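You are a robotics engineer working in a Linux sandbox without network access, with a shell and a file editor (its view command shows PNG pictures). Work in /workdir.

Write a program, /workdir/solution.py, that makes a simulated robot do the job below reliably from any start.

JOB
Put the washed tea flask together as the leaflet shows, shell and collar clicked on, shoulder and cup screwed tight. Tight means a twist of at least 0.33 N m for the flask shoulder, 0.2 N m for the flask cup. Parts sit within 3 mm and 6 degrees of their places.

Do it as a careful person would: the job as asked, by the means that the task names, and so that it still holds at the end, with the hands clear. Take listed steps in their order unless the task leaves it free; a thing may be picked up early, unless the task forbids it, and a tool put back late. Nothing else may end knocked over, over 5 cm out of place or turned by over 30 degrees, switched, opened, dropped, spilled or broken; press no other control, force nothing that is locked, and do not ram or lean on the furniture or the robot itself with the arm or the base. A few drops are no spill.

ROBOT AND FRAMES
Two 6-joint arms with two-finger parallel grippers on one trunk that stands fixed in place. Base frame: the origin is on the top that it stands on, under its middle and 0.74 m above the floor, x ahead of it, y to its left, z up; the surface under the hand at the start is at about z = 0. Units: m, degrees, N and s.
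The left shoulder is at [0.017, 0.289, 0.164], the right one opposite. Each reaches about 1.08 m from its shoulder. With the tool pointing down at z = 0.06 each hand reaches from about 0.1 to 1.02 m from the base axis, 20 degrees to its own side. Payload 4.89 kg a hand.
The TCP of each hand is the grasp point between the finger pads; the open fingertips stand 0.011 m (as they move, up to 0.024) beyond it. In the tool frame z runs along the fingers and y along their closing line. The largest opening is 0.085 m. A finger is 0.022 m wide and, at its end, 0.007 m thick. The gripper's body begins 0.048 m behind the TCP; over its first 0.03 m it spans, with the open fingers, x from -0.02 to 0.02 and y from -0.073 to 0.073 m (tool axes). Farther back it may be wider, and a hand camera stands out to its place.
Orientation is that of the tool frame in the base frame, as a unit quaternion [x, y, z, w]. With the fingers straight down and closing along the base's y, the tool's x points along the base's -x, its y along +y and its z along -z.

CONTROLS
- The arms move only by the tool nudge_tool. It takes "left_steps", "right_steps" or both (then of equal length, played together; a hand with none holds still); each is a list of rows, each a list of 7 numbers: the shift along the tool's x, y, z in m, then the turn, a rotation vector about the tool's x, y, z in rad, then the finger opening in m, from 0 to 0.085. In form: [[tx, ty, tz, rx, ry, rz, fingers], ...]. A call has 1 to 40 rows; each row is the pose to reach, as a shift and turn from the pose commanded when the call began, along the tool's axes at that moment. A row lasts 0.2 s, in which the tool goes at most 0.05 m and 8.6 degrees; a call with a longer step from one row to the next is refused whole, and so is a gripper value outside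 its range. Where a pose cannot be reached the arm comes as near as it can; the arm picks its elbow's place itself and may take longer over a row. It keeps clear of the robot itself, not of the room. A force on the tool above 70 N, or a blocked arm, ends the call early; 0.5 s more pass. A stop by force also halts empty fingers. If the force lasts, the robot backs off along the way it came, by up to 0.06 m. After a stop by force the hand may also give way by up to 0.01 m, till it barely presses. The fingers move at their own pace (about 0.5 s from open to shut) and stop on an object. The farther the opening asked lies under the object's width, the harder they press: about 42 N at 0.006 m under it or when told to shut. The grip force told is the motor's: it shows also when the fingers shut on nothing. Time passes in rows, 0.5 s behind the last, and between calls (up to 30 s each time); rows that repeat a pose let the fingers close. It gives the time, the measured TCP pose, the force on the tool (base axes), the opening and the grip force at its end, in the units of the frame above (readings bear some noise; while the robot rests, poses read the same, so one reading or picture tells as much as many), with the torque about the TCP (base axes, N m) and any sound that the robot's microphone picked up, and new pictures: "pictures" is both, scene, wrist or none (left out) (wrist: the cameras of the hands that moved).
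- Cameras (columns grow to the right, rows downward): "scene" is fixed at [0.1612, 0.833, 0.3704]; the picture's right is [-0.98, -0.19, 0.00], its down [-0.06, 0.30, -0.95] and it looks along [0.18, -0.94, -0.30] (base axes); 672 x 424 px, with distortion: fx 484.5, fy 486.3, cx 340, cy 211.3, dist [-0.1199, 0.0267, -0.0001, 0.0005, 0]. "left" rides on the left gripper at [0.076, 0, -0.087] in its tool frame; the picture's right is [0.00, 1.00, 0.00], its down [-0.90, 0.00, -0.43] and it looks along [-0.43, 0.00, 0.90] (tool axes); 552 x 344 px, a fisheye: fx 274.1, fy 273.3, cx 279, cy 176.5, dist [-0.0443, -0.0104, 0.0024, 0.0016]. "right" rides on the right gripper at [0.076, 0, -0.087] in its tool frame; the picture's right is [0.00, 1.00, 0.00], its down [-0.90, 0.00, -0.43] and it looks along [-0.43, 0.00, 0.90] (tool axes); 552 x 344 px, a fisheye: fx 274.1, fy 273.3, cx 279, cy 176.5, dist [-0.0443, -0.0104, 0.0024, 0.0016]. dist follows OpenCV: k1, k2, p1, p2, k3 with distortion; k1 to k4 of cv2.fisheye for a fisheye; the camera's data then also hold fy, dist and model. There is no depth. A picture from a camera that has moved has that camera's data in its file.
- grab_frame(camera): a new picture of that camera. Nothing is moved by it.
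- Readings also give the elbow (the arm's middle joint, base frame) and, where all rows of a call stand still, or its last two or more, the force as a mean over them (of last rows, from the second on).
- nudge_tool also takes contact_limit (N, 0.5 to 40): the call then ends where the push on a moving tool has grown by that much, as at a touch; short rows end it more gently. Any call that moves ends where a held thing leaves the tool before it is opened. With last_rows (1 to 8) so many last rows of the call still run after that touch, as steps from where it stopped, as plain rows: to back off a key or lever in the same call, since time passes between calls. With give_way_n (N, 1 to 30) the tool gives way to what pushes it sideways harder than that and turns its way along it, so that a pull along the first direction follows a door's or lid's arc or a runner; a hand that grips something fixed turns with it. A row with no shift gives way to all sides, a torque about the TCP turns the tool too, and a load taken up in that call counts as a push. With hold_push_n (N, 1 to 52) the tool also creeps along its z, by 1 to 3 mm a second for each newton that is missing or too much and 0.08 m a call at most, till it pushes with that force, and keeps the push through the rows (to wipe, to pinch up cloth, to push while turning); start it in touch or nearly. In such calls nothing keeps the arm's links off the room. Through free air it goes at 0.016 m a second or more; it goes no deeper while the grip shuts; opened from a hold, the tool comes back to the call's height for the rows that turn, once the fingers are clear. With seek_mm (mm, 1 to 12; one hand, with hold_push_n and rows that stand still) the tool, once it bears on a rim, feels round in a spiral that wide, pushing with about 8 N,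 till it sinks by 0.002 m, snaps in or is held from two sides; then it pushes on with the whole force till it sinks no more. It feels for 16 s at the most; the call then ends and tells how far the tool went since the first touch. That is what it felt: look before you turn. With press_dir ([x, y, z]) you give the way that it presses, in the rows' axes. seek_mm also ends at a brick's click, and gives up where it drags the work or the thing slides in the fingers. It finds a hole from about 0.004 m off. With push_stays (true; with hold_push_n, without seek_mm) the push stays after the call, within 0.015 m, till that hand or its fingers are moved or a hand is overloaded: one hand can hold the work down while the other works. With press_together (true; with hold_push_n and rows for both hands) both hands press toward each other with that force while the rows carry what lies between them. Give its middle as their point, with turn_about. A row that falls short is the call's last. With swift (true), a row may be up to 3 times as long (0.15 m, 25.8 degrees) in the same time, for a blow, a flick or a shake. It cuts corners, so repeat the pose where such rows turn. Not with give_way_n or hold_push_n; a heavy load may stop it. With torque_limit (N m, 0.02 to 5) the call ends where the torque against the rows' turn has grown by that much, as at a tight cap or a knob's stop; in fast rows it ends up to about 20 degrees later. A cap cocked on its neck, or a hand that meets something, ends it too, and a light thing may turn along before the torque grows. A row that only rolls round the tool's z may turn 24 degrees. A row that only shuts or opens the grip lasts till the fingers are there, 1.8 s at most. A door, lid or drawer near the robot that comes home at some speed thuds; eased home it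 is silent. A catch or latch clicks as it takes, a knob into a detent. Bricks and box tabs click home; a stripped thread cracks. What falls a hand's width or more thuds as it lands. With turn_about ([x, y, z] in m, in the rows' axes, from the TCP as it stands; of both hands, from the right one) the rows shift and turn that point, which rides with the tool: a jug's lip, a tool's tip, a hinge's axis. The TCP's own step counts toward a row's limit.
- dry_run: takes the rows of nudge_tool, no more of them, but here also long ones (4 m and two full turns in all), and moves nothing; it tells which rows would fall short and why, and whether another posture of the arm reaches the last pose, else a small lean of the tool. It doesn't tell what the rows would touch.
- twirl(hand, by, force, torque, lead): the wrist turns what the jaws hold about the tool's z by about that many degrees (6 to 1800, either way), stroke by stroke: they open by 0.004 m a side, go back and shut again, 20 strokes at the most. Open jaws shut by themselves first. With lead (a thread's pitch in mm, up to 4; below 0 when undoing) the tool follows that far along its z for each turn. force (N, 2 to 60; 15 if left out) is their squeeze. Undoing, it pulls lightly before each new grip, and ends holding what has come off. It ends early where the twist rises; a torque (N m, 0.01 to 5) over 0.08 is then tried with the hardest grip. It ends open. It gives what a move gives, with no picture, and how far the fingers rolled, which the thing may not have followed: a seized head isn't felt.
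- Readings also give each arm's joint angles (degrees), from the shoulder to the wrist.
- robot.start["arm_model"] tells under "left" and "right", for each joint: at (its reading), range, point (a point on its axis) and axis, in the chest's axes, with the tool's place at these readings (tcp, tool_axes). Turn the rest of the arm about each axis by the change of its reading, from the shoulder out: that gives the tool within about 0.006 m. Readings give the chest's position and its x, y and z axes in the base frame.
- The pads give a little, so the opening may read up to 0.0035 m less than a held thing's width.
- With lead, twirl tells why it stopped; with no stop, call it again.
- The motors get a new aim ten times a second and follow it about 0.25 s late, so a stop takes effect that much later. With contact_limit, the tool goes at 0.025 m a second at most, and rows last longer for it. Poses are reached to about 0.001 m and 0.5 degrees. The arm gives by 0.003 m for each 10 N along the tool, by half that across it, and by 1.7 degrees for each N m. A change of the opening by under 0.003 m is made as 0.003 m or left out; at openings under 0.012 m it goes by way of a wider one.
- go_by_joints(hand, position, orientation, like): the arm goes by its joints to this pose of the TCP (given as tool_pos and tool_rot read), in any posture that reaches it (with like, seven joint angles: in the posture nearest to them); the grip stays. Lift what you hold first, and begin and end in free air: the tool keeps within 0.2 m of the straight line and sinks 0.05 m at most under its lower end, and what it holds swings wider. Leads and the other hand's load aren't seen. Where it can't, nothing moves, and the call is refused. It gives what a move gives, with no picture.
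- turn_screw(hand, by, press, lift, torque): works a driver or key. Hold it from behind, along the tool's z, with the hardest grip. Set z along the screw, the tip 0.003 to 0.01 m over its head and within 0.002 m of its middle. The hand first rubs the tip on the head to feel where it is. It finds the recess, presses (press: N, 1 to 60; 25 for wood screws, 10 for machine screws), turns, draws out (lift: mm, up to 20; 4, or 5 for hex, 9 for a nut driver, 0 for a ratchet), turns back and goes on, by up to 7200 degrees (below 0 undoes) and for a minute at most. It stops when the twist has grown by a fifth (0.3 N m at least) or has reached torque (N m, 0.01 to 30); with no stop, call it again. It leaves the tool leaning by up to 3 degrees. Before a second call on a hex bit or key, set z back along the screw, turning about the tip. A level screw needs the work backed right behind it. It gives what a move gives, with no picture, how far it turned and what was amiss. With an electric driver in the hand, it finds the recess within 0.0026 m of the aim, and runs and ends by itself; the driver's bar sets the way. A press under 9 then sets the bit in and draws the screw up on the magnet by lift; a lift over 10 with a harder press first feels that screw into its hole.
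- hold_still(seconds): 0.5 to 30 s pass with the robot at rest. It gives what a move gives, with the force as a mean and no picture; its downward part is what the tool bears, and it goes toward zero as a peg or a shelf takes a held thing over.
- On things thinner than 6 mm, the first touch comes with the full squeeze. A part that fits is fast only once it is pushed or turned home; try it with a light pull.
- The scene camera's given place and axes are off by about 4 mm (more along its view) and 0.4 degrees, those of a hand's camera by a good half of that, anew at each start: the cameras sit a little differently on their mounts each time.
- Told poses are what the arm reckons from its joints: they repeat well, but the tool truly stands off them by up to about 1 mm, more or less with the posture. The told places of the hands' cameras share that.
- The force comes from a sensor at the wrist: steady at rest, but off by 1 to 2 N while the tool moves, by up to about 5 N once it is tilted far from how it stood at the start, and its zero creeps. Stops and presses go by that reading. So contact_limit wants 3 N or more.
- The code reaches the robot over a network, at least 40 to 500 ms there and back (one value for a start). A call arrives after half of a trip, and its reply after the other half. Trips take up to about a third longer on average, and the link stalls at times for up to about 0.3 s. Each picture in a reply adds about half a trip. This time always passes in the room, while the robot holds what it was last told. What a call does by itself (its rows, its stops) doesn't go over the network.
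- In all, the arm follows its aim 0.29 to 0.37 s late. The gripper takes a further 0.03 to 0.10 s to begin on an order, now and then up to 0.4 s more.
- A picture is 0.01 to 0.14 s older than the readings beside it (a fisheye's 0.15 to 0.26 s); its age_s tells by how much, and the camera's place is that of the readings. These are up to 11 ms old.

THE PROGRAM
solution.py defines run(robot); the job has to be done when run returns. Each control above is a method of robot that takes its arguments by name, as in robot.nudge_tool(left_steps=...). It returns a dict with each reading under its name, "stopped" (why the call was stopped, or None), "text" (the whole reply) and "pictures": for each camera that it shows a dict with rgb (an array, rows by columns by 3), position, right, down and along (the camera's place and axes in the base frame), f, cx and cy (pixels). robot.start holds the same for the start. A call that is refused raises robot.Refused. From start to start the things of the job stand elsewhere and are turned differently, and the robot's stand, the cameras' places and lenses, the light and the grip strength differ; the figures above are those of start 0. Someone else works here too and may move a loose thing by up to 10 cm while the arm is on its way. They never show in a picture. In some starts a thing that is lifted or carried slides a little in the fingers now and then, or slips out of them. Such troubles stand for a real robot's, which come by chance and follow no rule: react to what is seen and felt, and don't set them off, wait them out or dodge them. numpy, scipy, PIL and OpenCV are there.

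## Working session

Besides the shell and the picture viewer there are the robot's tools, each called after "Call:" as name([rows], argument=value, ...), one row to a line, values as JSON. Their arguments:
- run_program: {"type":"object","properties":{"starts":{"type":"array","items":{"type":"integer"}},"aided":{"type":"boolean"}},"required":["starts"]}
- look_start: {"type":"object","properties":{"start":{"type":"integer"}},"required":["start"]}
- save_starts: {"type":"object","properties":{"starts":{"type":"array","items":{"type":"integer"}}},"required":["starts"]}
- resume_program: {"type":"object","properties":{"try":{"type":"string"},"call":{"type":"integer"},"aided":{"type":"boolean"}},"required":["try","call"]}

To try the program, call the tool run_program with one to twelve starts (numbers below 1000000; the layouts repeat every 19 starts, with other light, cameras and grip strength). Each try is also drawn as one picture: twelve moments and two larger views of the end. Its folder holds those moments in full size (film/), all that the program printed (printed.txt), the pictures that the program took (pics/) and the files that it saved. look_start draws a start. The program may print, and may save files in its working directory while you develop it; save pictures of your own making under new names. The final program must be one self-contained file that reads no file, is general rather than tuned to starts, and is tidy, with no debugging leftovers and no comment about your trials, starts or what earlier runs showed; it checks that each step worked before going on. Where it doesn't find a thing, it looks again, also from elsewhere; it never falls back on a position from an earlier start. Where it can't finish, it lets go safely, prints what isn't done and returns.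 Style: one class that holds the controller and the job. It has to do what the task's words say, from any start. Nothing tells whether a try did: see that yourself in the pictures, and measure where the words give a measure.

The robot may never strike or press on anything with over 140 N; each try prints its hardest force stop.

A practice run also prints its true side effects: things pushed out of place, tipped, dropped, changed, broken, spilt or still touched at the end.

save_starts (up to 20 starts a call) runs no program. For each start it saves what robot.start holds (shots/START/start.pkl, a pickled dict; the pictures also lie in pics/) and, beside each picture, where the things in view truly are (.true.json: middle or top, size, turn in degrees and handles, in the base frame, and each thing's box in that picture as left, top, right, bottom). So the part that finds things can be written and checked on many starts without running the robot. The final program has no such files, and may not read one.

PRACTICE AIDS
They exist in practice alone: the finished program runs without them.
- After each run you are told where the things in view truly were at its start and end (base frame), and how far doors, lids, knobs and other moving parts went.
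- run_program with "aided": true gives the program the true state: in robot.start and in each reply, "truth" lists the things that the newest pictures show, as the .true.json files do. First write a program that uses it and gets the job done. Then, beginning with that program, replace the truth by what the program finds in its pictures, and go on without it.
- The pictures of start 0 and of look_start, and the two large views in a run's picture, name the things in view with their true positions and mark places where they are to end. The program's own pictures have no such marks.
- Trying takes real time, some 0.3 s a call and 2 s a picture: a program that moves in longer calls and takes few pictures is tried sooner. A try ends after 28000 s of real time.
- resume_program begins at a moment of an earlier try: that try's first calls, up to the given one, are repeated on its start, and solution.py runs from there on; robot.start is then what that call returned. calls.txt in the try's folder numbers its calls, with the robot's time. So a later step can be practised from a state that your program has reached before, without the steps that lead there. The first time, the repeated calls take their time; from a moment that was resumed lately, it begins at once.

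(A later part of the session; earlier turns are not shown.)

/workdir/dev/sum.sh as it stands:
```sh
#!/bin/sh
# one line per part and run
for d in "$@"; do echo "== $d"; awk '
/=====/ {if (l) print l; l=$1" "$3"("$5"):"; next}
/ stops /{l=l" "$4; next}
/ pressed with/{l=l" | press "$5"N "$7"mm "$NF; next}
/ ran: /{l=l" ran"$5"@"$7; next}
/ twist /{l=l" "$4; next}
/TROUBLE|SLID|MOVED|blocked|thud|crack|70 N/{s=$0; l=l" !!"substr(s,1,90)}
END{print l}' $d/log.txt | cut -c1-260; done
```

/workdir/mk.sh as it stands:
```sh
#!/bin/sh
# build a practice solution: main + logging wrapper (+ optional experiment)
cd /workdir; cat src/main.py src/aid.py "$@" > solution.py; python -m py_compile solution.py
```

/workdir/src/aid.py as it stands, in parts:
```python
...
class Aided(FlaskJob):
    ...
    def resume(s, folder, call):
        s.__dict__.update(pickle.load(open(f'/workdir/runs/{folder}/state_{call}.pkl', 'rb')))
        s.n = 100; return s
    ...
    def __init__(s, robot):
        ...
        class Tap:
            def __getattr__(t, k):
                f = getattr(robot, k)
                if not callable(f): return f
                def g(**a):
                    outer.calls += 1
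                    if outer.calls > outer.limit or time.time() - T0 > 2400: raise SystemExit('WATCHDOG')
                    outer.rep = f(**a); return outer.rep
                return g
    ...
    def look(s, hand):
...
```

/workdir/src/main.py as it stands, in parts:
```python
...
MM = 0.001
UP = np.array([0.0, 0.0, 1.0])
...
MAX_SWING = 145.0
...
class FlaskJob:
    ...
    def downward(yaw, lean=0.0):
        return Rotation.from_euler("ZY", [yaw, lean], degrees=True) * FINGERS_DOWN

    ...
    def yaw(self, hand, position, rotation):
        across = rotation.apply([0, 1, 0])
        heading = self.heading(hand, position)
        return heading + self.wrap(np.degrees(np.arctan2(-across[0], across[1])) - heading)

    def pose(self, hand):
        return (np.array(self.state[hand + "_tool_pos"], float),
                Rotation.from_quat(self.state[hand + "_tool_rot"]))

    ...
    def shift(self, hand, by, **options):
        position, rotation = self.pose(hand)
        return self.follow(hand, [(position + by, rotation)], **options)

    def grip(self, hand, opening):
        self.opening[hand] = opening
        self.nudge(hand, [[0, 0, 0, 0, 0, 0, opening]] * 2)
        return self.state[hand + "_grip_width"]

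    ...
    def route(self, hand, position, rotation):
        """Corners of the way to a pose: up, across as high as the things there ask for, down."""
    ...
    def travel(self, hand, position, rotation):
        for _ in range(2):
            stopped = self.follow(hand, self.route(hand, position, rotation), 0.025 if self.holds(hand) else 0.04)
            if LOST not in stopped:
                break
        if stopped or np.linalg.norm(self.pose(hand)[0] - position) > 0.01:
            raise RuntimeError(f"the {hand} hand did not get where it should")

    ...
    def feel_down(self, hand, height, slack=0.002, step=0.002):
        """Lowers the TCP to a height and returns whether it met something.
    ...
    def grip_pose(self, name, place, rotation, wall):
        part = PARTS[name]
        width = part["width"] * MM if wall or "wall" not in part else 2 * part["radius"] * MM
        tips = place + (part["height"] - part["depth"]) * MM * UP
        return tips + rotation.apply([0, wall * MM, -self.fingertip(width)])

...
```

Call:
run_program(starts=[120,121,122,123,124,125], aided=true)

```text
start 120: the program crashed; ended at 882 s after 530 calls; force stops 0; side effects: teaflask cup is still touched; picture: runs/028_start120/film.png
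truly, at the start (base frame, m): flask foot middle [0.336, 0.054, 0.01], turned -90.0 degrees; liner pad middle [0.325, 0.189, 0.014], turned -40.0 degrees; flask liner middle [0.472, 0.059, 0.093], turned -87.0 degrees; neck seal middle [0.474, 0.44, 0.01], turned 173.0 degrees; tea strainer middle [0.294, 0.448, 0.035], turned -26.0 degrees; flask cork middle [0.367, 0.309, 0.02], turned -42.0 degrees; flask shell middle [0.462, -0.107, 0.072], turned -136.0 degrees; flask shoulder middle [0.315, -0.09, 0.039], turned -90.0 degrees; pouring collar middle [0.3, -0.205, 0.012], turned -90.0 degrees; flask cup middle [0.431, -0.298, 0.039], turned 121.0 degrees; grey draining tray middle [0.394, 0.311, 0.007], turned -89.0 degrees; tea flask leaflet middle [0.685, 0.07, 0.133], turned -90.0 degrees; grey draining tray middle [0.4, -0.175, 0.006], turned -90.0 degrees
truly, at the end (base frame, m): flask foot middle [0.339, 0.042, 0.01], turned -99.0 degrees; flask liner middle [0.339, 0.041, 0.112], turned -97.0 degrees; tea strainer middle [0.339, 0.041, 0.193], turned -31.0 degrees; flask cork middle [0.339, 0.041, 0.223], turned -34.0 degrees; flask shell middle [0.318, 0.045, 0.078], turned 172.0 degrees; flask shoulder middle [0.339, 0.042, 0.17], turned -140.0 degrees; pouring collar middle [0.339, 0.042, 0.202], turned -78.0 degrees; flask cup middle [0.339, 0.042, 0.219], turned 117.0 degrees; grey draining tray middle [0.4, -0.176, 0.006], turned -90.0 degrees; grey draining tray middle [0.394, 0.311, 0.007], turned -89.0 degrees; tea flask leaflet middle [0.685, 0.07, 0.133], turned -90.0 degrees
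Traceback (most recent call last):
  File "solution.py", line 551, in persist
    return step(name)
  File "solution.py", line 532, in fasten
    self.screw_on(self.hand, name)
    ~~~~~~~~~~~~~^^^^^^^^^^^^^^^^^
  File "solution.py", line 497, in screw_on
    self.reach_round(hand, name, position[2])
    ~~~~~~~~~~~~~~~~^^^^^^^^^^^^^^^^^^^^^^^^^
  File "solution.py", line 264, in reach_round
    raise RuntimeError(f"the fingers met something above the {name}")
RuntimeError: the fingers met something above the cup

During handling of the above exception, another exception occurred:

Traceback (most recent call last):
  File "solution.py", line 568, in run
    self.fit_part(to_do[0])
    ~~~~~~~~~~~~~^^^^^^^^^^
  File "solution.py", line 1028, in fit_part
    super().fit_part(name)
    ~~~~~~~~~~~~~~~~^^^^^^
  File "solution.py", line 559, in fit_part
    self.persist(self.fasten, name, self.back_off, 3)
    ~~~~~~~~~~~~^^^^^^^^^^^^^^^^^^^^^^^^^^^^^^^^^^^^^
  File "solution.py", line 552, in persist
    except (RuntimeError, self.robot.Refused) as trouble:
TypeError: catching classes that do not inherit from BaseException is not allowed

During handling of the above exception, another exception occurred:

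Traceback (most recent call last):
  File "solution.py", line 1031, in run
    Aided(robot).run()
    ~~~~~~~~~~~~~~~~^^
  File "solution.py", line 570, in run
    except (RuntimeError, self.robot.Refused) as trouble:
TypeError: catching classes that do not inherit from BaseException is not allowed

start 121: the program crashed; ended at 1017 s after 604 calls; force stops 0; side effects: teaflask cup is still touched; picture: runs/028_start121/film.png
truly, at the start (base frame, m): flask foot middle [0.354, -0.024, 0.01], turned -92.0 degrees; liner pad middle [0.27, 0.11, 0.014], turned -79.0 degrees; flask liner middle [0.503, -0.04, 0.093], turned 113.0 degrees; neck seal middle [0.366, 0.346, 0.01], turned -83.0 degrees; tea strainer middle [0.445, 0.338, 0.035], turned 26.0 degrees; flask cork middle [0.323, 0.232, 0.02], turned -42.0 degrees; flask shell middle [0.434, -0.25, 0.072], turned -99.0 degrees; flask shoulder middle [0.305, -0.199, 0.039], turned -99.0 degrees; pouring collar middle [0.273, -0.31, 0.012], turned -99.0 degrees; flask cup middle [0.441, -0.407, 0.039], turned 70.0 degrees; tea flask leaflet middle [0.69, -0.037, 0.133], turned -90.0 degrees; grey draining tray middle [0.4, 0.215, 0.007], turned -90.0 degrees; grey draining tray middle [0.377, -0.296, 0.006], turned -99.0 degrees
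truly, at the end (base frame, m): flask foot middle [0.354, -0.028, 0.01], turned -98.0 degrees; flask liner middle [0.356, -0.027, 0.112], turned 112.0 degrees; tea strainer middle [0.356, -0.025, 0.194], turned 20.0 degrees; flask cork middle [0.356, -0.025, 0.223], turned -35.0 degrees; flask shell middle [0.334, -0.025, 0.079], turned 172.0 degrees; flask shoulder middle [0.356, -0.026, 0.171], turned -92.0 degrees; pouring collar middle [0.356, -0.026, 0.202], turned -126.0 degrees; flask cup middle [0.357, -0.025, 0.22], turned 67.0 degrees; grey draining tray middle [0.4, 0.215, 0.007], turned -90.0 degrees; tea flask leaflet middle [0.69, -0.037, 0.133], turned -90.0 degrees; grey draining tray middle [0.377, -0.296, 0.006], turned -99.0 degrees; purple towel middle [0.345, 0.638, 0.015], its own corners [[0.396, 0.599, 0.001], [0.367, 0.691, 0.001], [0.263, 0.729, 0.002], [0.305, 0.483, 0.012]], 44% lying open
Traceback (most recent call last):
  File "solution.py", line 551, in persist
    return step(name)
  File "solution.py", line 525, in put_on
    self.set_in(self.hand, name)
    ~~~~~~~~~~~^^^^^^^^^^^^^^^^^
  File "solution.py", line 442, in set_in
    raise RuntimeError(f"the {name} does not go in")
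RuntimeError: the cup does not go in

During handling of the above exception, another exception occurred:

Traceback (most recent call last):
  File "solution.py", line 568, in run
    self.fit_part(to_do[0])
    ~~~~~~~~~~~~~^^^^^^^^^^
  File "solution.py", line 1028, in fit_part
    super().fit_part(name)
    ~~~~~~~~~~~~~~~~^^^^^^
  File "solution.py", line 558, in fit_part
    self.persist(self.put_on, name, self.start_afresh, 5)
    ~~~~~~~~~~~~^^^^^^^^^^^^^^^^^^^^^^^^^^^^^^^^^^^^^^^^^
  File "solution.py", line 552, in persist
    except (RuntimeError, self.robot.Refused) as trouble:
TypeError: catching classes that do not inherit from BaseException is not allowed

During handling of the above exception, another exception occurred:

Traceback (most recent call last):
  File "solution.py", line 1031, in run
    Aided(robot).run()
    ~~~~~~~~~~~~~~~~^^
  File "solution.py", line 570, in run
    except (RuntimeError, self.robot.Refused) as trouble:
TypeError: catching classes that do not inherit from BaseException is not allowed

start 122: the program crashed; ended at 928 s after 531 calls; force stops 0; side effects: teaflask cup is still touched; picture: runs/028_start122/film.png
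truly, at the start (base frame, m): flask foot middle [0.34, -0.083, 0.01], turned -88.0 degrees; liner pad middle [0.314, 0.036, 0.014], turned 25.0 degrees; flask liner middle [0.415, 0.13, 0.097], turned 125.0 degrees; neck seal middle [0.314, 0.139, 0.01], turned 81.0 degrees; tea strainer middle [0.472, 0.234, 0.035], turned 158.0 degrees; flask cork middle [0.412, 0.257, 0.02], turned -106.0 degrees; flask shell middle [0.432, -0.276, 0.072], turned -87.0 degrees; flask shoulder middle [0.295, -0.253, 0.039], turned -87.0 degrees; pouring collar middle [0.287, -0.368, 0.012], turned -87.0 degrees; flask cup middle [0.396, -0.402, 0.039], turned -49.0 degrees; grey draining tray middle [0.4, 0.165, 0.007], turned -90.0 degrees; tea flask leaflet middle [0.693, -0.077, 0.133], turned -91.0 degrees; grey draining tray middle [0.385, -0.332, 0.006], turned -87.0 degrees
truly, at the end (base frame, m): flask foot middle [0.343, -0.066, 0.01], turned -92.0 degrees; flask liner middle [0.343, -0.066, 0.112], turned 115.0 degrees; tea strainer middle [0.343, -0.066, 0.193], turned 152.0 degrees; flask cork middle [0.343, -0.065, 0.223], turned -111.0 degrees; flask shell middle [0.322, -0.065, 0.078], turned 179.0 degrees; flask shoulder middle [0.343, -0.066, 0.17], turned -86.0 degrees; pouring collar middle [0.343, -0.066, 0.202], turned -100.0 degrees; flask cup middle [0.343, -0.066, 0.219], turned -51.0 degrees; grey draining tray middle [0.385, -0.332, 0.006], turned -87.0 degrees; grey draining tray middle [0.4, 0.165, 0.007], turned -90.0 degrees; tea flask leaflet middle [0.693, -0.077, 0.133], turned -91.0 degrees; purple towel middle [0.345, 0.588, 0.015], its own corners [[0.396, 0.549, 0.001], [0.368, 0.641, 0.001], [0.264, 0.679, 0.002], [0.306, 0.432, 0.012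]], 44% lying open
Traceback (most recent call last):
  File "solution.py", line 551, in persist
    return step(name)
  File "solution.py", line 532, in fasten
    self.screw_on(self.hand, name)
    ~~~~~~~~~~~~~^^^^^^^^^^^^^^^^^
  File "solution.py", line 497, in screw_on
    self.reach_round(hand, name, position[2])
    ~~~~~~~~~~~~~~~~^^^^^^^^^^^^^^^^^^^^^^^^^
  File "solution.py", line 264, in reach_round
    raise RuntimeError(f"the fingers met something above the {name}")
RuntimeError: the fingers met something above the cup

During handling of the above exception, another exception occurred:

Traceback (most recent call last):
  File "solution.py", line 568, in run
    self.fit_part(to_do[0])
    ~~~~~~~~~~~~~^^^^^^^^^^
  File "solution.py", line 1028, in fit_part
    super().fit_part(name)
    ~~~~~~~~~~~~~~~~^^^^^^
  File "solution.py", line 559, in fit_part
    self.persist(self.fasten, name, self.back_off, 3)
    ~~~~~~~~~~~~^^^^^^^^^^^^^^^^^^^^^^^^^^^^^^^^^^^^^
  File "solution.py", line 552, in persist
    except (RuntimeError, self.robot.Refused) as trouble:
TypeError: catching classes that do not inherit from BaseException is not allowed

During handling of the above exception, another exception occurred:

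Traceback (most recent call last):
  File "solution.py", line 1031, in run
    Aided(robot).run()
    ~~~~~~~~~~~~~~~~^^
  File "solution.py", line 570, in run
    except (RuntimeError, self.robot.Refused) as trouble:
TypeError: catching classes that do not inherit from BaseException is not allowed

start 123: the program crashed; ended at 302 s after 174 calls; force stops 0; side effects: none; picture: runs/028_start123/film.png
truly, at the start (base frame, m): flask foot middle [0.301, 0.031, 0.01], turned -88.0 degrees; liner pad middle [0.34, 0.163, 0.014], turned -165.0 degrees; flask liner middle [0.435, -0.015, 0.093], turned 0.0 degrees; neck seal middle [0.301, 0.306, 0.01], turned -94.0 degrees; tea strainer middle [0.439, 0.25, 0.035], turned 89.0 degrees; flask cork middle [0.339, 0.379, 0.02], turned -99.0 degrees; flask shell middle [0.444, -0.165, 0.072], turned 70.0 degrees; flask shoulder middle [0.267, -0.173, 0.039], turned -90.0 degrees; pouring collar middle [0.252, -0.288, 0.012], turned -90.0 degrees; flask cup middle [0.406, -0.346, 0.039], turned -78.0 degrees; tea flask leaflet middle [0.688, 0.063, 0.133], turned -87.0 degrees; grey draining tray middle [0.39, 0.268, 0.007], turned -89.0 degrees; grey draining tray middle [0.352, -0.258, 0.006], turned -90.0 degrees
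truly, at the end (base frame, m): flask foot middle [0.302, 0.032, 0.01], turned -88.0 degrees; liner pad middle [0.301, 0.032, 0.02], turned -168.0 degrees; flask liner middle [0.435, -0.015, 0.093], turned -2.0 degrees; neck seal middle [0.301, 0.306, 0.01], turned -94.0 degrees; tea strainer middle [0.439, 0.25, 0.035], turned 89.0 degrees; flask cork middle [0.339, 0.379, 0.02], turned -99.0 degrees; flask shell middle [0.28, 0.031, 0.078], turned -177.0 degrees; flask shoulder middle [0.267, -0.173, 0.039], turned -90.0 degrees; pouring collar middle [0.252, -0.288, 0.012], turned -90.0 degrees; flask cup middle [0.406, -0.346, 0.039], turned -78.0 degrees; tea flask leaflet middle [0.688, 0.063, 0.133], turned -87.0 degrees; grey draining tray middle [0.352, -0.258, 0.006], turned -90.0 degrees; grey draining tray middle [0.39, 0.268, 0.007], turned -89.0 degrees
[229.9] SLID shell 2.4
Traceback (most recent call last):
  File "solution.py", line 551, in persist
    return step(name)
  File "solution.py", line 524, in put_on
    self.fetch(self.hand, name)
    ~~~~~~~~~~^^^^^^^^^^^^^^^^^
  File "solution.py", line 381, in fetch
    self.pick(hand, name, *grip, opening)
    ~~~~~~~~~^^^^^^^^^^^^^^^^^^^^^^^^^^^^
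  File "solution.py", line 339, in pick
    if self.shift(hand, 0.02 * UP, step=0.008):
       ~~~~~~~~~~^^^^^^^^^^^^^^^^^^^^^^^^^^^^^
  File "solution.py", line 152, in shift
    return self.follow(hand, [(position + by, rotation)], **options)
           ~~~~~~~~~~~^^^^^^^^^^^^^^^^^^^^^^^^^^^^^^^^^^^^^^^^^^^^^^
  File "solution.py", line 145, in follow
    stopped = self.nudge(hand, self.rows(hand, poses[first:first + 40]), **limits)
  File "solution.py", line 958, in nudge
    return super().nudge(hand, rows, **limits)
           ~~~~~~~~~~~~~^^^^^^^^^^^^^^^^^^^^^^
  File "solution.py", line 130, in nudge
    raise RuntimeError(f"the {name} slipped out of the fingers")
RuntimeError: the liner slipped out of the fingers

During handling of the above exception, another exception occurred:

Traceback (most recent call last):
  File "solution.py", line 568, in run
    self.fit_part(to_do[0])
    ~~~~~~~~~~~~~^^^^^^^^^^
  File "solution.py", line 1028, in fit_part
    super().fit_part(name)
    ~~~~~~~~~~~~~~~~^^^^^^
  File "solution.py", line 558, in fit_part
    self.persist(self.put_on, name, self.start_afresh, 5)
    ~~~~~~~~~~~~^^^^^^^^^^^^^^^^^^^^^^^^^^^^^^^^^^^^^^^^^
  File "solution.py", line 552, in persist
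    except (RuntimeError, self.robot.Refused) as trouble:
TypeError: catching classes that do not inherit from BaseException is not allowed

During handling of the above exception, another exception occurred:

Traceback (most recent call last):
  File "solution.py", line 1031, in run
    Aided(robot).run()
    ~~~~~~~~~~~~~~~~^^
  File "solution.py", line 570, in run
    except (RuntimeError, self.robot.Refused) as trouble:
TypeError: catching classes that do not inherit from BaseException is not allowed

start 124: the program crashed; ended at 139 s after 67 calls; force stops 0; side effects: none; picture: runs/028_start124/film.png
truly, at the start (base frame, m): flask foot middle [0.318, 0.003, 0.01], turned -79.0 degrees; liner pad middle [0.224, 0.175, 0.014], turned 175.0 degrees; flask liner middle [0.415, 0.144, 0.097], turned -125.0 degrees; neck seal middle [0.329, 0.246, 0.01], turned -52.0 degrees; tea strainer middle [0.369, 0.399, 0.035], turned -132.0 degrees; flask cork middle [0.253, 0.391, 0.02], turned 98.0 degrees; flask shell middle [0.385, -0.183, 0.072], turned 156.0 degrees; flask shoulder middle [0.221, -0.159, 0.039], turned -91.0 degrees; pouring collar middle [0.203, -0.274, 0.012], turned -91.0 degrees; flask cup middle [0.296, -0.354, 0.039], turned -179.0 degrees; tea flask leaflet middle [0.641, 0.003, 0.133], turned -88.0 degrees; grey draining tray middle [0.35, 0.265, 0.007], turned -90.0 degrees; grey draining tray middle [0.304, -0.246, 0.006], turned -91.0 degrees
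truly, at the end (base frame, m): flask foot middle [0.318, 0.003, 0.01], turned -79.0 degrees; liner pad middle [0.239, 0.226, 0.014], turned 173.0 degrees; flask liner middle [0.415, 0.144, 0.097], turned -125.0 degrees; neck seal middle [0.329, 0.246, 0.01], turned -52.0 degrees; tea strainer middle [0.369, 0.399, 0.035], turned -132.0 degrees; flask cork middle [0.253, 0.391, 0.02], turned 98.0 degrees; flask shell middle [0.385, -0.183, 0.072], turned 156.0 degrees; flask shoulder middle [0.221, -0.159, 0.039], turned -91.0 degrees; pouring collar middle [0.203, -0.274, 0.012], turned -91.0 degrees; flask cup middle [0.296, -0.354, 0.039], turned -179.0 degrees; grey draining tray middle [0.35, 0.265, 0.007], turned -90.0 degrees; grey draining tray middle [0.304, -0.246, 0.006], turned -91.0 degrees; tea flask leaflet middle [0.641, 0.003, 0.133], turned -88.0 degrees
[138.2] MOVED pad [0.224, 0.175, 0.014] -> [0.239, 0.226, 0.014] tilt 0 (pick_pad)
Traceback (most recent call last):
  File "solution.py", line 551, in persist
    return step(name)
  File "solution.py", line 524, in put_on
    self.fetch(self.hand, name)
    ~~~~~~~~~~^^^^^^^^^^^^^^^^^
  File "solution.py", line 381, in fetch
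    self.pick(hand, name, *grip, opening)
    ~~~~~~~~~^^^^^^^^^^^^^^^^^^^^^^^^^^^^
  File "solution.py", line 327, in pick
    raise RuntimeError(f"the {name} is no longer where it was")
RuntimeError: the pad is no longer where it was

During handling of the above exception, another exception occurred:

Traceback (most recent call last):
  File "solution.py", line 568, in run
    self.fit_part(to_do[0])
    ~~~~~~~~~~~~~^^^^^^^^^^
  File "solution.py", line 1028, in fit_part
    super().fit_part(name)
    ~~~~~~~~~~~~~~~~^^^^^^
  File "solution.py", line 558, in fit_part
    self.persist(self.put_on, name, self.start_afresh, 5)
    ~~~~~~~~~~~~^^^^^^^^^^^^^^^^^^^^^^^^^^^^^^^^^^^^^^^^^
  File "solution.py", line 552, in persist
    except (RuntimeError, self.robot.Refused) as trouble:
TypeError: catching classes that do not inherit from BaseException is not allowed

During handling of the above exception, another exception occurred:

Traceback (most recent call last):
  File "solution.py", line 1031, in run
    Aided(robot).run()
    ~~~~~~~~~~~~~~~~^^
  File "solution.py", line 570, in run
    except (RuntimeError, self.robot.Refused) as trouble:
TypeError: catching classes that do not inherit from BaseException is not allowed

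start 125: the program crashed; ended at 907 s after 532 calls; force stops 0; side effects: teaflask cup is still touched; picture: runs/028_start125/film.png
truly, at the start (base frame, m): flask foot middle [0.297, -0.034, 0.01], turned -86.0 degrees; liner pad middle [0.261, 0.085, 0.014], turned 38.0 degrees; flask liner middle [0.47, -0.019, 0.093], turned -167.0 degrees; neck seal middle [0.26, 0.27, 0.01], turned 104.0 degrees; tea strainer middle [0.331, 0.278, 0.035], turned -12.0 degrees; flask cork middle [0.436, 0.22, 0.02], turned 138.0 degrees; flask shell middle [0.428, -0.164, 0.072], turned 98.0 degrees; flask shoulder middle [0.239, -0.206, 0.039], turned -86.0 degrees; pouring collar middle [0.232, -0.322, 0.012], turned -86.0 degrees; flask cup middle [0.357, -0.367, 0.039], turned -77.0 degrees; tea flask leaflet middle [0.644, -0.051, 0.133], turned -90.0 degrees; grey draining tray middle [0.33, -0.285, 0.006], turned -86.0 degrees; grey draining tray middle [0.338, 0.207, 0.007], turned -88.0 degrees
truly, at the end (base frame, m): flask foot middle [0.298, -0.049, 0.01], turned -88.0 degrees; flask liner middle [0.298, -0.05, 0.112], turned -167.0 degrees; tea strainer middle [0.298, -0.049, 0.193], turned -16.0 degrees; flask cork middle [0.298, -0.05, 0.223], turned 137.0 degrees; flask shell middle [0.277, -0.048, 0.078], turned 179.0 degrees; flask shoulder middle [0.298, -0.049, 0.17], turned -81.0 degrees; pouring collar middle [0.298, -0.049, 0.202], turned -103.0 degrees; flask cup middle [0.298, -0.049, 0.219], turned -77.0 degrees; grey draining tray middle [0.338, 0.207, 0.007], turned -88.0 degrees; grey draining tray middle [0.33, -0.285, 0.006], turned -86.0 degrees; tea flask leaflet middle [0.644, -0.051, 0.133], turned -90.0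 degrees
Traceback (most recent call last):
  File "solution.py", line 551, in persist
    return step(name)
  File "solution.py", line 532, in fasten
    self.screw_on(self.hand, name)
    ~~~~~~~~~~~~~^^^^^^^^^^^^^^^^^
  File "solution.py", line 497, in screw_on
    self.reach_round(hand, name, position[2])
    ~~~~~~~~~~~~~~~~^^^^^^^^^^^^^^^^^^^^^^^^^
  File "solution.py", line 264, in reach_round
    raise RuntimeError(f"the fingers met something above the {name}")
RuntimeError: the fingers met something above the cup

During handling of the above exception, another exception occurred:

Traceback (most recent call last):
  File "solution.py", line 568, in run
    self.fit_part(to_do[0])
    ~~~~~~~~~~~~~^^^^^^^^^^
  File "solution.py", line 1028, in fit_part
    super().fit_part(name)
    ~~~~~~~~~~~~~~~~^^^^^^
  File "solution.py", line 559, in fit_part
    self.persist(self.fasten, name, self.back_off, 3)
    ~~~~~~~~~~~~^^^^^^^^^^^^^^^^^^^^^^^^^^^^^^^^^^^^^
  File "solution.py", line 552, in persist
    except (RuntimeError, self.robot.Refused) as trouble:
TypeError: catching classes that do not inherit from BaseException is not allowed

During handling of the above exception, another exception occurred:

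Traceback (most recent call last):
  File "solution.py", line 1031, in run
    Aided(robot).run()
    ~~~~~~~~~~~~~~~~^^
  File "solution.py", line 570, in run
    except (RuntimeError, self.robot.Refused) as trouble:
TypeError: catching classes that do not inherit from BaseException is not allowed
```

```bash
cd /workdir && sed -i 's/if not callable(f): return f/if not callable(f) or k == "Refused": return f/' src/aid.py && dev/sum.sh runs/028_* | cut -c1-200 | head -70; for r in 120 122 125; do tail -n 6 runs/028_start$r/log.txt | cut -c1-200; tail -n 9 runs/028_start$r/calls.txt | tr '\n' ';'; echo; done; tail -n 5 runs/028_start123/log.txt | cut -c1-200
```

```text
== runs/028_start120
[69.6] pad(42): 1.7 | press 0.8N -0.6mm False
[157.2] shell(91): 1.2 | press 25.5N -0.9mm True
[236.4] liner(143): 0.1 | press 1.2N -0.4mm False
[315.1] seal(194): -0.5 | press 11.4N -0.6mm False
[392.6] shoulder(246): 1.5 ran0.05@-144.6 ran0.03@-144.7 ran-0.04@7.7 0.34 0.36 0.40 0.46 0.52 | press 0.8N -0.4mm False
[566.3] collar(326): -0.6 | press 24.8N -2.7mm True
[640.8] strainer(378): 0.2 | press 5.9N -0.4mm False
[721.9] cork(431): -0.8 | press 9.3N -0.8mm False
[797.5] cup(483): 0.3
== runs/028_start121
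[73.2] pad(42): 1.1 | press 0.7N -1.4mm False
[168.7] shell(90): 1.4 | press 24.9N -0.5mm True
[255.3] liner(143): 0.5 | press 1.8N -0.5mm False
[334.6] seal(193): -1.0 | press 11.7N -0.9mm False
[421.4] shoulder(243): 0.4 ran0.04@-144.7 ran0.08@-144.7 ran-0.21@20.1 0.39 0.44 0.52 | press 0.7N -0.1mm False
[593.5] collar(320): -0.6 | press 24.8N -1.1mm True
[675.3] strainer(373): 0.0 | press 6.0N -0.6mm False
[760.9] cork(424): -0.4 | press 10.0N -0.7mm False
[839.0] cup(477): 29.5 13.2 3.8 3.8 3.7 3.8 3.9 4.4 4.1 4.0 3.9 3.7 3.7 4.2 4.7
== runs/028_start122
[73.0] pad(42): 1.6 | press 0.0N -0.6mm False
[168.0] shell(91): 1.2 | press 26.3N -0.8mm True
[254.6] liner(143): 0.2 | press 0.4N -0.5mm False
[339.0] seal(194): -0.5 | press 10.4N -0.8mm False
[418.4] shoulder(245): 0.3 ran0.06@-144.7 ran0.08@-144.8 ran-0.18@24.5 0.34 0.37 0.44 0.49 | press 1.4N -0.1mm False
[595.2] collar(322): -0.3 | press 25.7N -1.2mm True
[675.2] strainer(378): 0.4 | press 4.9N -0.6mm False
[759.9] cork(431): -0.5 | press 8.4N -0.6mm False
[842.4] cup(482): 0.5
== runs/028_start123
[74.5] pad(42): 1.7 | press 0.5N -0.6mm False
[167.4] shell(91): !![229.9] SLID shell 2.4 1.5 | press 25.7N -0.3mm True
[256.1] liner(143):
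== runs/028_start124
[77.9] pad(42): !![138.2] MOVED pad [0.224, 0.175, 0.014] -> [0.239, 0.226, 0.014] tilt 0 (pick_pad)
== runs/028_start125
[71.3] pad(42): 1.4 | press 0.6N -0.1mm False
[165.8] shell(91): 1.8 | press 26.1N -1.4mm True
[250.1] liner(144): -0.2 | press 1.8N -0.2mm False
[331.9] seal(195): 0.3 | press 10.7N -0.3mm False
[411.5] shoulder(245): 2.6 ran0.08@-144.8 ran0.06@-144.9 ran-0.14@26.0 0.23 0.33 0.41 0.50 | press 1.0N -0.8mm False
[582.9] collar(323): -0.2 | press 25.0N -1.3mm True
[660.4] strainer(378): 0.1 | press 5.9N -0.3mm False
[743.0] cork(432): -0.6 | press 9.2N -0.4mm False
[820.0] cup(484): 0.3
[854.3] shot 83 line_up_cup
[854.3] offset foot [ 0.1  0.2 -0. ] support 0.63
[857.4] shot 84 line_up_cup
[857.4] slide cup [0. 0.] merit 0.83 from 0.83
[857.4] held cup true-believed [-0.  -0.1  0.3] tilt 0 w 0.0604 gf 40.2
[866.9] cup stops 0.3 mm over its rest, off [-0.1 -0.3]
522 861.1 s nudge_tool;523 864.6 s nudge_tool;524 866.9 s nudge_tool;525 868.2 s nudge_tool;526 870.1 s nudge_tool;527 871.4 s nudge_tool;528 878.1 s nudge_tool;529 880.5 s nudge_tool;530 881.6 s nudge_tool;
[899.7] shot 83 line_up_cup
[899.7] offset foot [ 0.2  0.  -0. ] support 0.71
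[903.1] shot 84 line_up_cup
[903.1] slide cup [0. 0.] merit 0.89 from 0.89
[903.1] held cup true-believed [-0.3  0.  -0.1] tilt 0 w 0.0604 gf 35.1
[912.8] cup stops 0.5 mm over its rest, off [-0.2  0.3]
523 907.2 s nudge_tool;524 910.6 s nudge_tool;525 912.8 s nudge_tool;526 914.2 s nudge_tool;527 916.2 s nudge_tool;528 917.6 s nudge_tool;529 924.5 s nudge_tool;530 927.0 s nudge_tool;531 928.3 s nudge_tool;
[879.2] shot 83 line_up_cup
[879.2] offset foot [-0.   0.2 -0. ] support 0.53
[882.6] shot 84 line_up_cup
[882.6] slide cup [0. 0.] merit 0.59 from 0.59
[882.6] held cup true-believed [-0.3 -0.5  0.2] tilt 0 w 0.0609 gf 42.4
[892.3] cup stops 0.3 mm over its rest, off [-0.9 -0.4]
524 886.6 s nudge_tool;525 890.0 s nudge_tool;526 892.3 s nudge_tool;527 893.7 s nudge_tool;528 895.6 s nudge_tool;529 897.0 s nudge_tool;530 903.8 s nudge_tool;531 906.2 s nudge_tool;532 907.4 s nudge_tool;
[293.5] offset liner [-0.1 -0.1  0. ] support 0.45
[299.8] shot 34 see_grip_liner
[299.8] in hand flat liner [-0.6 -0.6 -0. ] support 0.27
[299.8] held liner true-believed [-0.6 -0.4  0. ] tilt 0 w 0.0321 gf 42.1
[301.6]    right [] stopped in row 4 (right hand): the held thing left the tool; the comma at [0.4337, -0.0137, 0.2092] w 0.0 gf 33.3
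```

View /workdir/runs/028_start122/film.png

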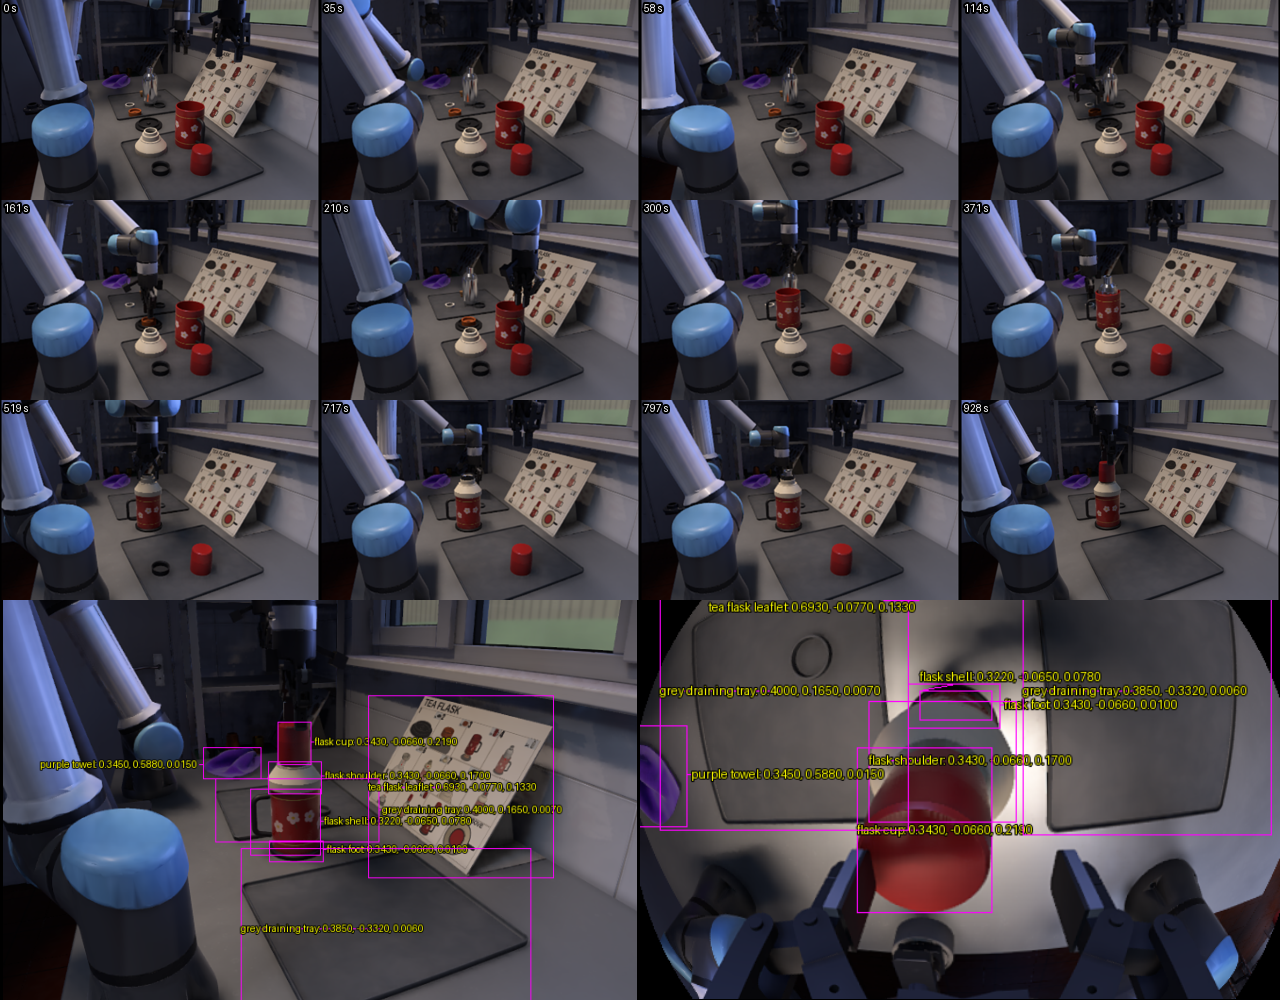

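```bash
cd /workdir && cat > dev/x1.py <<'EOF'


def run(robot):
    s = Aided(robot).resume('028_start122', 482); s.state = robot.start
    h = 'right'; s.opening[h] = 0.0
    def tell(tag):
        s.look(h); t = s.truth
        print(tag, 'tcp', s.state[h+'_tool_pos'], 'w', s.state[h+'_grip_width'], 'F', s.state[h+'_ft_force'], *[(n, t[n]['centre'], t[n]['tilt']) for n in ('foot', 'cup')])
    tell('start')
    s.grip(h, 0.0805); tell('opened')
    s.shift(h, 0.048*UP, step=0.01); tell('lifted')
    s.grip(h, 0.0745); tell('narrowed')
    p, r = s.pose(h)
    s.built.append('cup')
    heading = s.heading(h, s.places['foot']); start = s.downward(heading + MAX_SWING)
    position = s.grip_pose('cup', s.places['foot'] + 184 * MM * UP, start, 0)
    for c in s.route(h, position + 0.048*UP, start): print(np.round(c[0], 4), round(s.yaw(h, *c)))
    s.travel(h, position + 0.048*UP, start); tell('turned')
EOF
./mk.sh dev/x1.py
```

```text
(no output)
```

Call:
resume_program(try="028_start122", call=525, aided=true)

```text
start 122: the program ran to its end; ended at 931 s after 14 calls; force stops 0; side effects: none; picture: runs/029_start122/film.png
truly, at the start (base frame, m): flask foot middle [0.34, -0.083, 0.01], turned -88.0 degrees; liner pad middle [0.314, 0.036, 0.014], turned 25.0 degrees; flask liner middle [0.415, 0.13, 0.097], turned 125.0 degrees; neck seal middle [0.314, 0.139, 0.01], turned 81.0 degrees; tea strainer middle [0.472, 0.234, 0.035], turned 158.0 degrees; flask cork middle [0.412, 0.257, 0.02], turned -106.0 degrees; flask shell middle [0.432, -0.276, 0.072], turned -87.0 degrees; flask shoulder middle [0.295, -0.253, 0.039], turned -87.0 degrees; pouring collar middle [0.287, -0.368, 0.012], turned -87.0 degrees; flask cup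 middle [0.396, -0.402, 0.039], turned -49.0 degrees; grey draining tray middle [0.4, 0.165, 0.007], turned -90.0 degrees; tea flask leaflet middle [0.693, -0.077, 0.133], turned -91.0 degrees; grey draining tray middle [0.385, -0.332, 0.006], turned -87.0 degrees
truly, at the end (base frame, m): flask foot middle [0.343, -0.066, 0.01], turned -92.0 degrees; liner pad middle [0.343, -0.067, 0.02], turned 62.0 degrees; flask liner middle [0.343, -0.066, 0.112], turned 115.0 degrees; neck seal middle [0.343, -0.066, 0.183], turned 79.0 degrees; tea strainer middle [0.343, -0.066, 0.193], turned 152.0 degrees; flask cork middle [0.343, -0.065, 0.223], turned -111.0 degrees; flask shell middle [0.322, -0.065, 0.078], turned 178.0 degrees; flask shoulder middle [0.343, -0.066, 0.17], turned -87.0 degrees; flask cup middle [0.343, -0.066, 0.219], turned -51.0 degrees; grey draining tray middle [0.385, -0.332, 0.006], turned -87.0 degrees; grey draining tray middle [0.4, 0.165, 0.007], turned -90.0 degrees; tea flask leaflet middle [0.693, -0.077, 0.133], turned -91.0 degrees; purple towel middle [0.345, 0.588, 0.015], its own corners [[0.396, 0.549, 0.001], [0.368, 0.641, 0.001], [0.264, 0.679, 0.002], [0.306, 0.432, 0.012]], 44% lying open
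[914.0] MOVED cup [0.396, -0.402, 0.039] -> [0.34, -0.083, 0.219] tilt 0 (tell_)
start tcp [0.3401, -0.0823, 0.2398] w 0.0604 F [0.0, -0.8, 0.9] ('foot', [0.34, -0.083, 0.01], 0) ('cup', [0.34, -0.083, 0.219], 0)
[916.7] MOVED foot [0.34, -0.083, 0.01] -> [0.343, -0.066, 0.011] tilt 1 (tell_)
[916.7] MOVED cup [0.34, -0.083, 0.219] -> [0.342, -0.071, 0.22] tilt 1 (tell_)
opened tcp [0.3401, -0.0818, 0.2399] w 0.0809 F [0.2, 1.3, 0.3] ('foot', [0.343, -0.066, 0.011], 1) ('cup', [0.342, -0.071, 0.22], 1)
[920.0] MOVED cup [0.342, -0.071, 0.22] -> [0.343, -0.066, 0.219] tilt 0 (tell_)
lifted tcp [0.3396, -0.0819, 0.2879] w 0.0809 F [0.4, 0.4, 0.3] ('foot', [0.343, -0.066, 0.01], 0) ('cup', [0.343, -0.066, 0.219], 0)
narrowed tcp [0.3396, -0.0819, 0.2879] w 0.0749 F [0.4, 0.4, 0.3] ('foot', [0.343, -0.066, 0.01], 0) ('cup', [0.343, -0.066, 0.219], 0)
[ 0.3396 -0.0819  0.2933] 0
[ 0.3399 -0.0822  0.2933] 89
[ 0.3403 -0.0826  0.2933] 178
[ 0.3403 -0.0826  0.287 ] 178
turned tcp [0.3408, -0.0826, 0.2872] w 0.0749 F [0.2, 0.4, 0.4] ('foot', [0.343, -0.066, 0.01], 0) ('cup', [0.343, -0.066, 0.219], 0)
```

```bash
cd /workdir && cat > dev/xbase.py <<'EOF'


def begin(robot, folder, call, h):
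    s = Aided(robot).resume(folder, call); s.state = robot.start
    s.opening[h] = 0.0; s.note = lambda *a: None
    def tell(tag):
        s.look(h); t = s.truth
        print(tag, 'tcp', s.state[h+'_tool_pos'], 'w', s.state[h+'_grip_width'], s.state[h+'_grip_force'], 'F', s.state[h+'_ft_force'], *[(t[n]['centre'], t[n]['tilt']) for n in ('foot', 'cup')])
    return s, tell
EOF
cat > dev/x1.py <<'EOF'
def run(robot):
    h = 'right'; s, tell = begin(robot, '028_start122', 482, h)
    tell('start')
    for w in (0.056, 0.059, 0.062, 0.065, 0.07, 0.08):
        s.grip(h, w); tell(f'opened {w}')
EOF
./mk.sh dev/xbase.py dev/x1.py
```

```text
(no output)
```

Call:
resume_program(try="028_start122", call=525, aided=true)

```text
start 122: the program ran to its end; ended at 931 s after 20 calls; force stops 0; side effects: none; picture: runs/030_start122/film.png
truly, at the start (base frame, m): flask foot middle [0.34, -0.083, 0.01], turned -88.0 degrees; liner pad middle [0.314, 0.036, 0.014], turned 25.0 degrees; flask liner middle [0.415, 0.13, 0.097], turned 125.0 degrees; neck seal middle [0.314, 0.139, 0.01], turned 81.0 degrees; tea strainer middle [0.472, 0.234, 0.035], turned 158.0 degrees; flask cork middle [0.412, 0.257, 0.02], turned -106.0 degrees; flask shell middle [0.432, -0.276, 0.072], turned -87.0 degrees; flask shoulder middle [0.295, -0.253, 0.039], turned -87.0 degrees; pouring collar middle [0.287, -0.368, 0.012], turned -87.0 degrees; flask cup middle [0.396, -0.402, 0.039], turned -49.0 degrees; grey draining tray middle [0.4, 0.165, 0.007], turned -90.0 degrees; tea flask leaflet middle [0.693, -0.077, 0.133], turned -91.0 degrees; grey draining tray middle [0.385, -0.332, 0.006], turned -87.0 degrees
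truly, at the end (base frame, m): flask foot middle [0.34, -0.083, 0.01], turned -93.0 degrees; flask shell middle [0.319, -0.082, 0.078], turned 178.0 degrees; flask shoulder middle [0.34, -0.083, 0.17], turned -87.0 degrees; flask cup middle [0.34, -0.083, 0.219], turned -52.0 degrees; grey draining tray middle [0.385, -0.332, 0.006], turned -87.0 degrees; grey draining tray middle [0.4, 0.165, 0.007], turned -90.0 degrees; tea flask leaflet middle [0.693, -0.077, 0.133], turned -91.0 degrees; purple towel middle [0.345, 0.588, 0.015], its own corners [[0.396, 0.549, 0.001], [0.368, 0.641, 0.001], [0.264, 0.679, 0.002], [0.306, 0.432, 0.012]], 44% lying open
start tcp [0.3401, -0.0823, 0.2398] w 0.0604 35.4 F [0.0, -0.8, 0.9] ([0.34, -0.083, 0.01], 0) ([0.34, -0.083, 0.219], 0)
opened 0.056 tcp [0.3401, -0.0824, 0.2398] w 0.0604 18.9 F [0.1, -0.2, 0.6] ([0.34, -0.083, 0.01], 0) ([0.34, -0.083, 0.219], 0)
opened 0.059 tcp [0.3401, -0.0824, 0.2397] w 0.0604 5.2 F [0.3, 0.1, 0.7] ([0.34, -0.083, 0.01], 0) ([0.34, -0.083, 0.219], 0)
opened 0.062 tcp [0.3401, -0.0824, 0.2397] w 0.0624 0.0 F [0.4, 0.4, 0.6] ([0.34, -0.083, 0.01], 0) ([0.34, -0.083, 0.219], 0)
opened 0.065 tcp [0.3401, -0.0824, 0.2397] w 0.0657 0.1 F [0.3, 0.3, 0.6] ([0.34, -0.083, 0.01], 0) ([0.34, -0.083, 0.219], 0)
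opened 0.07 tcp [0.3401, -0.0824, 0.2397] w 0.0703 0.1 F [0.2, 0.3, 0.6] ([0.34, -0.083, 0.01], 0) ([0.34, -0.083, 0.219], 0)
opened 0.08 tcp [0.3401, -0.0824, 0.2397] w 0.0805 0.0 F [0.4, 0.3, 0.6] ([0.34, -0.083, 0.01], 0) ([0.34, -0.083, 0.219], 0)
```

```bash
cd /workdir && cat > dev/x1.py <<'EOF'
def run(robot):
    h = 'right'; s, tell = begin(robot, '028_start122', 482, h)
    for k in range(3):
        for w in (0.0589, 0.0805):
            s.grip(h, w)
        tell('eased')
        s.grip(h, 0.0)
    for k in range(3):
        s.grip(h, 0.0745); tell('sudden')
        s.grip(h, 0.0)
EOF
./mk.sh dev/xbase.py dev/x1.py
```

```text
(no output)
```

Call:
resume_program(try="028_start122", call=525, aided=true)

```text
start 122: the program ran to its end; ended at 944 s after 27 calls; force stops 0; side effects: teaflask cup is still touched; picture: runs/031_start122/film.png
truly, at the start (base frame, m): flask foot middle [0.34, -0.083, 0.01], turned -88.0 degrees; liner pad middle [0.314, 0.036, 0.014], turned 25.0 degrees; flask liner middle [0.415, 0.13, 0.097], turned 125.0 degrees; neck seal middle [0.314, 0.139, 0.01], turned 81.0 degrees; tea strainer middle [0.472, 0.234, 0.035], turned 158.0 degrees; flask cork middle [0.412, 0.257, 0.02], turned -106.0 degrees; flask shell middle [0.432, -0.276, 0.072], turned -87.0 degrees; flask shoulder middle [0.295, -0.253, 0.039], turned -87.0 degrees; pouring collar middle [0.287, -0.368, 0.012], turned -87.0 degrees; flask cup middle [0.396, -0.402, 0.039], turned -49.0 degrees; grey draining tray middle [0.4, 0.165, 0.007], turned -90.0 degrees; tea flask leaflet middle [0.693, -0.077, 0.133], turned -91.0 degrees; grey draining tray middle [0.385, -0.332, 0.006], turned -87.0 degrees
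truly, at the end (base frame, m): flask foot middle [0.34, -0.083, 0.01], turned -92.0 degrees; flask shell middle [0.319, -0.082, 0.078], turned 178.0 degrees; flask shoulder middle [0.34, -0.082, 0.17], turned -87.0 degrees; flask cup middle [0.34, -0.082, 0.219], turned -52.0 degrees; grey draining tray middle [0.4, 0.165, 0.007], turned -90.0 degrees; grey draining tray middle [0.385, -0.332, 0.006], turned -87.0 degrees; tea flask leaflet middle [0.693, -0.077, 0.133], turned -91.0 degrees; purple towel middle [0.345, 0.588, 0.015], its own corners [[0.396, 0.549, 0.001], [0.368, 0.641, 0.001], [0.264, 0.679, 0.002], [0.306, 0.432, 0.012]], 44% lying open
eased tcp [0.3401, -0.0824, 0.2396] w 0.0805 0.1 F [0.2, 0.2, 0.8] ([0.34, -0.083, 0.01], 0) ([0.34, -0.083, 0.219], 0)
eased tcp [0.3401, -0.0822, 0.2398] w 0.0805 0.1 F [0.4, 0.4, 0.4] ([0.34, -0.083, 0.01], 0) ([0.34, -0.083, 0.219], 0)
eased tcp [0.3401, -0.0823, 0.2396] w 0.0812 0.0 F [0.2, 0.5, 0.5] ([0.34, -0.083, 0.01], 0) ([0.34, -0.083, 0.219], 0)
sudden tcp [0.3401, -0.0823, 0.2401] w 0.0749 0.0 F [0.3, 0.0, 0.1] ([0.34, -0.082, 0.01], 0) ([0.34, -0.082, 0.219], 0)
sudden tcp [0.3403, -0.0823, 0.2395] w 0.0742 0.1 F [0.4, 0.0, 0.5] ([0.34, -0.083, 0.01], 0) ([0.34, -0.083, 0.219], 0)
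sudden tcp [0.3403, -0.0815, 0.2398] w 0.0749 0.1 F [0.4, 0.2, 0.5] ([0.34, -0.083, 0.01], 0) ([0.34, -0.083, 0.219], 0)
```

```bash
cd /workdir && cat > dev/x1.py <<'EOF'
def run(robot):
    h = 'right'; s, tell = begin(robot, '028_start122', 482, h)
    s.grip(h, 0.0745); tell('sudden first 74')
    for k in range(3):
        s.grip(h, 0.0)
        s.grip(h, 0.0805); tell('sudden 80')
    for k in range(3):
        s.grip(h, 0.0); s.shift(h, 0.02 * UP); s.feel_down(h, 0.2395 - 0.007, 0.01)
        s.grip(h, 0.0805); tell('lifted, set, sudden 80')
EOF
./mk.sh dev/xbase.py dev/x1.py
```

```text
(no output)
```

Call:
resume_program(try="028_start122", call=525, aided=true)

```text
start 122: the program ran to its end; ended at 960 s after 36 calls; force stops 0; side effects: none; picture: runs/032_start122/film.png
truly, at the start (base frame, m): flask foot middle [0.34, -0.083, 0.01], turned -88.0 degrees; liner pad middle [0.314, 0.036, 0.014], turned 25.0 degrees; flask liner middle [0.415, 0.13, 0.097], turned 125.0 degrees; neck seal middle [0.314, 0.139, 0.01], turned 81.0 degrees; tea strainer middle [0.472, 0.234, 0.035], turned 158.0 degrees; flask cork middle [0.412, 0.257, 0.02], turned -106.0 degrees; flask shell middle [0.432, -0.276, 0.072], turned -87.0 degrees; flask shoulder middle [0.295, -0.253, 0.039], turned -87.0 degrees; pouring collar middle [0.287, -0.368, 0.012], turned -87.0 degrees; flask cup middle [0.396, -0.402, 0.039], turned -49.0 degrees; grey draining tray middle [0.4, 0.165, 0.007], turned -90.0 degrees; tea flask leaflet middle [0.693, -0.077, 0.133], turned -91.0 degrees; grey draining tray middle [0.385, -0.332, 0.006], turned -87.0 degrees
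truly, at the end (base frame, m): flask foot middle [0.338, -0.081, 0.01], turned -92.0 degrees; flask shell middle [0.317, -0.081, 0.078], turned 178.0 degrees; flask shoulder middle [0.338, -0.081, 0.17], turned -87.0 degrees; flask cup middle [0.338, -0.081, 0.219], turned -54.0 degrees; grey draining tray middle [0.4, 0.165, 0.007], turned -90.0 degrees; grey draining tray middle [0.385, -0.332, 0.006], turned -87.0 degrees; tea flask leaflet middle [0.693, -0.077, 0.133], turned -91.0 degrees; purple towel middle [0.345, 0.588, 0.015], its own corners [[0.396, 0.549, 0.001], [0.368, 0.641, 0.001], [0.264, 0.679, 0.002], [0.306, 0.432, 0.012]], 44% lying open
sudden first 74 tcp [0.3401, -0.0814, 0.2399] w 0.0749 0.6 F [0.7, 1.3, 0.0] ([0.342, -0.072, 0.01], 0) ([0.341, -0.074, 0.219], 1)
sudden 80 tcp [0.3402, -0.0814, 0.2431] w 0.0812 0.0 F [0.6, 0.4, 0.6] ([0.341, -0.075, 0.01], 0) ([0.341, -0.075, 0.219], 0)
sudden 80 tcp [0.3399, -0.081, 0.2432] w 0.0812 0.1 F [0.5, 0.6, 0.4] ([0.341, -0.076, 0.01], 0) ([0.341, -0.076, 0.219], 0)
sudden 80 tcp [0.3406, -0.0813, 0.243] w 0.0809 0.0 F [-0.1, 0.6, 0.4] ([0.341, -0.077, 0.01], 0) ([0.341, -0.077, 0.219], 0)
lifted, set, sudden 80 tcp [0.34, -0.0818, 0.2438] w 0.0809 0.0 F [-0.1, 0.5, 0.3] ([0.338, -0.079, 0.01], 0) ([0.338, -0.079, 0.219], 0)
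lifted, set, sudden 80 tcp [0.3403, -0.0815, 0.2446] w 0.0805 0.0 F [0.3, 0.1, 0.5] ([0.339, -0.08, 0.01], 0) ([0.339, -0.08, 0.219], 0)
lifted, set, sudden 80 tcp [0.34, -0.0815, 0.2454] w 0.0812 0.2 F [0.2, 0.6, 0.5] ([0.338, -0.081, 0.01], 0) ([0.338, -0.081, 0.219], 0)
```

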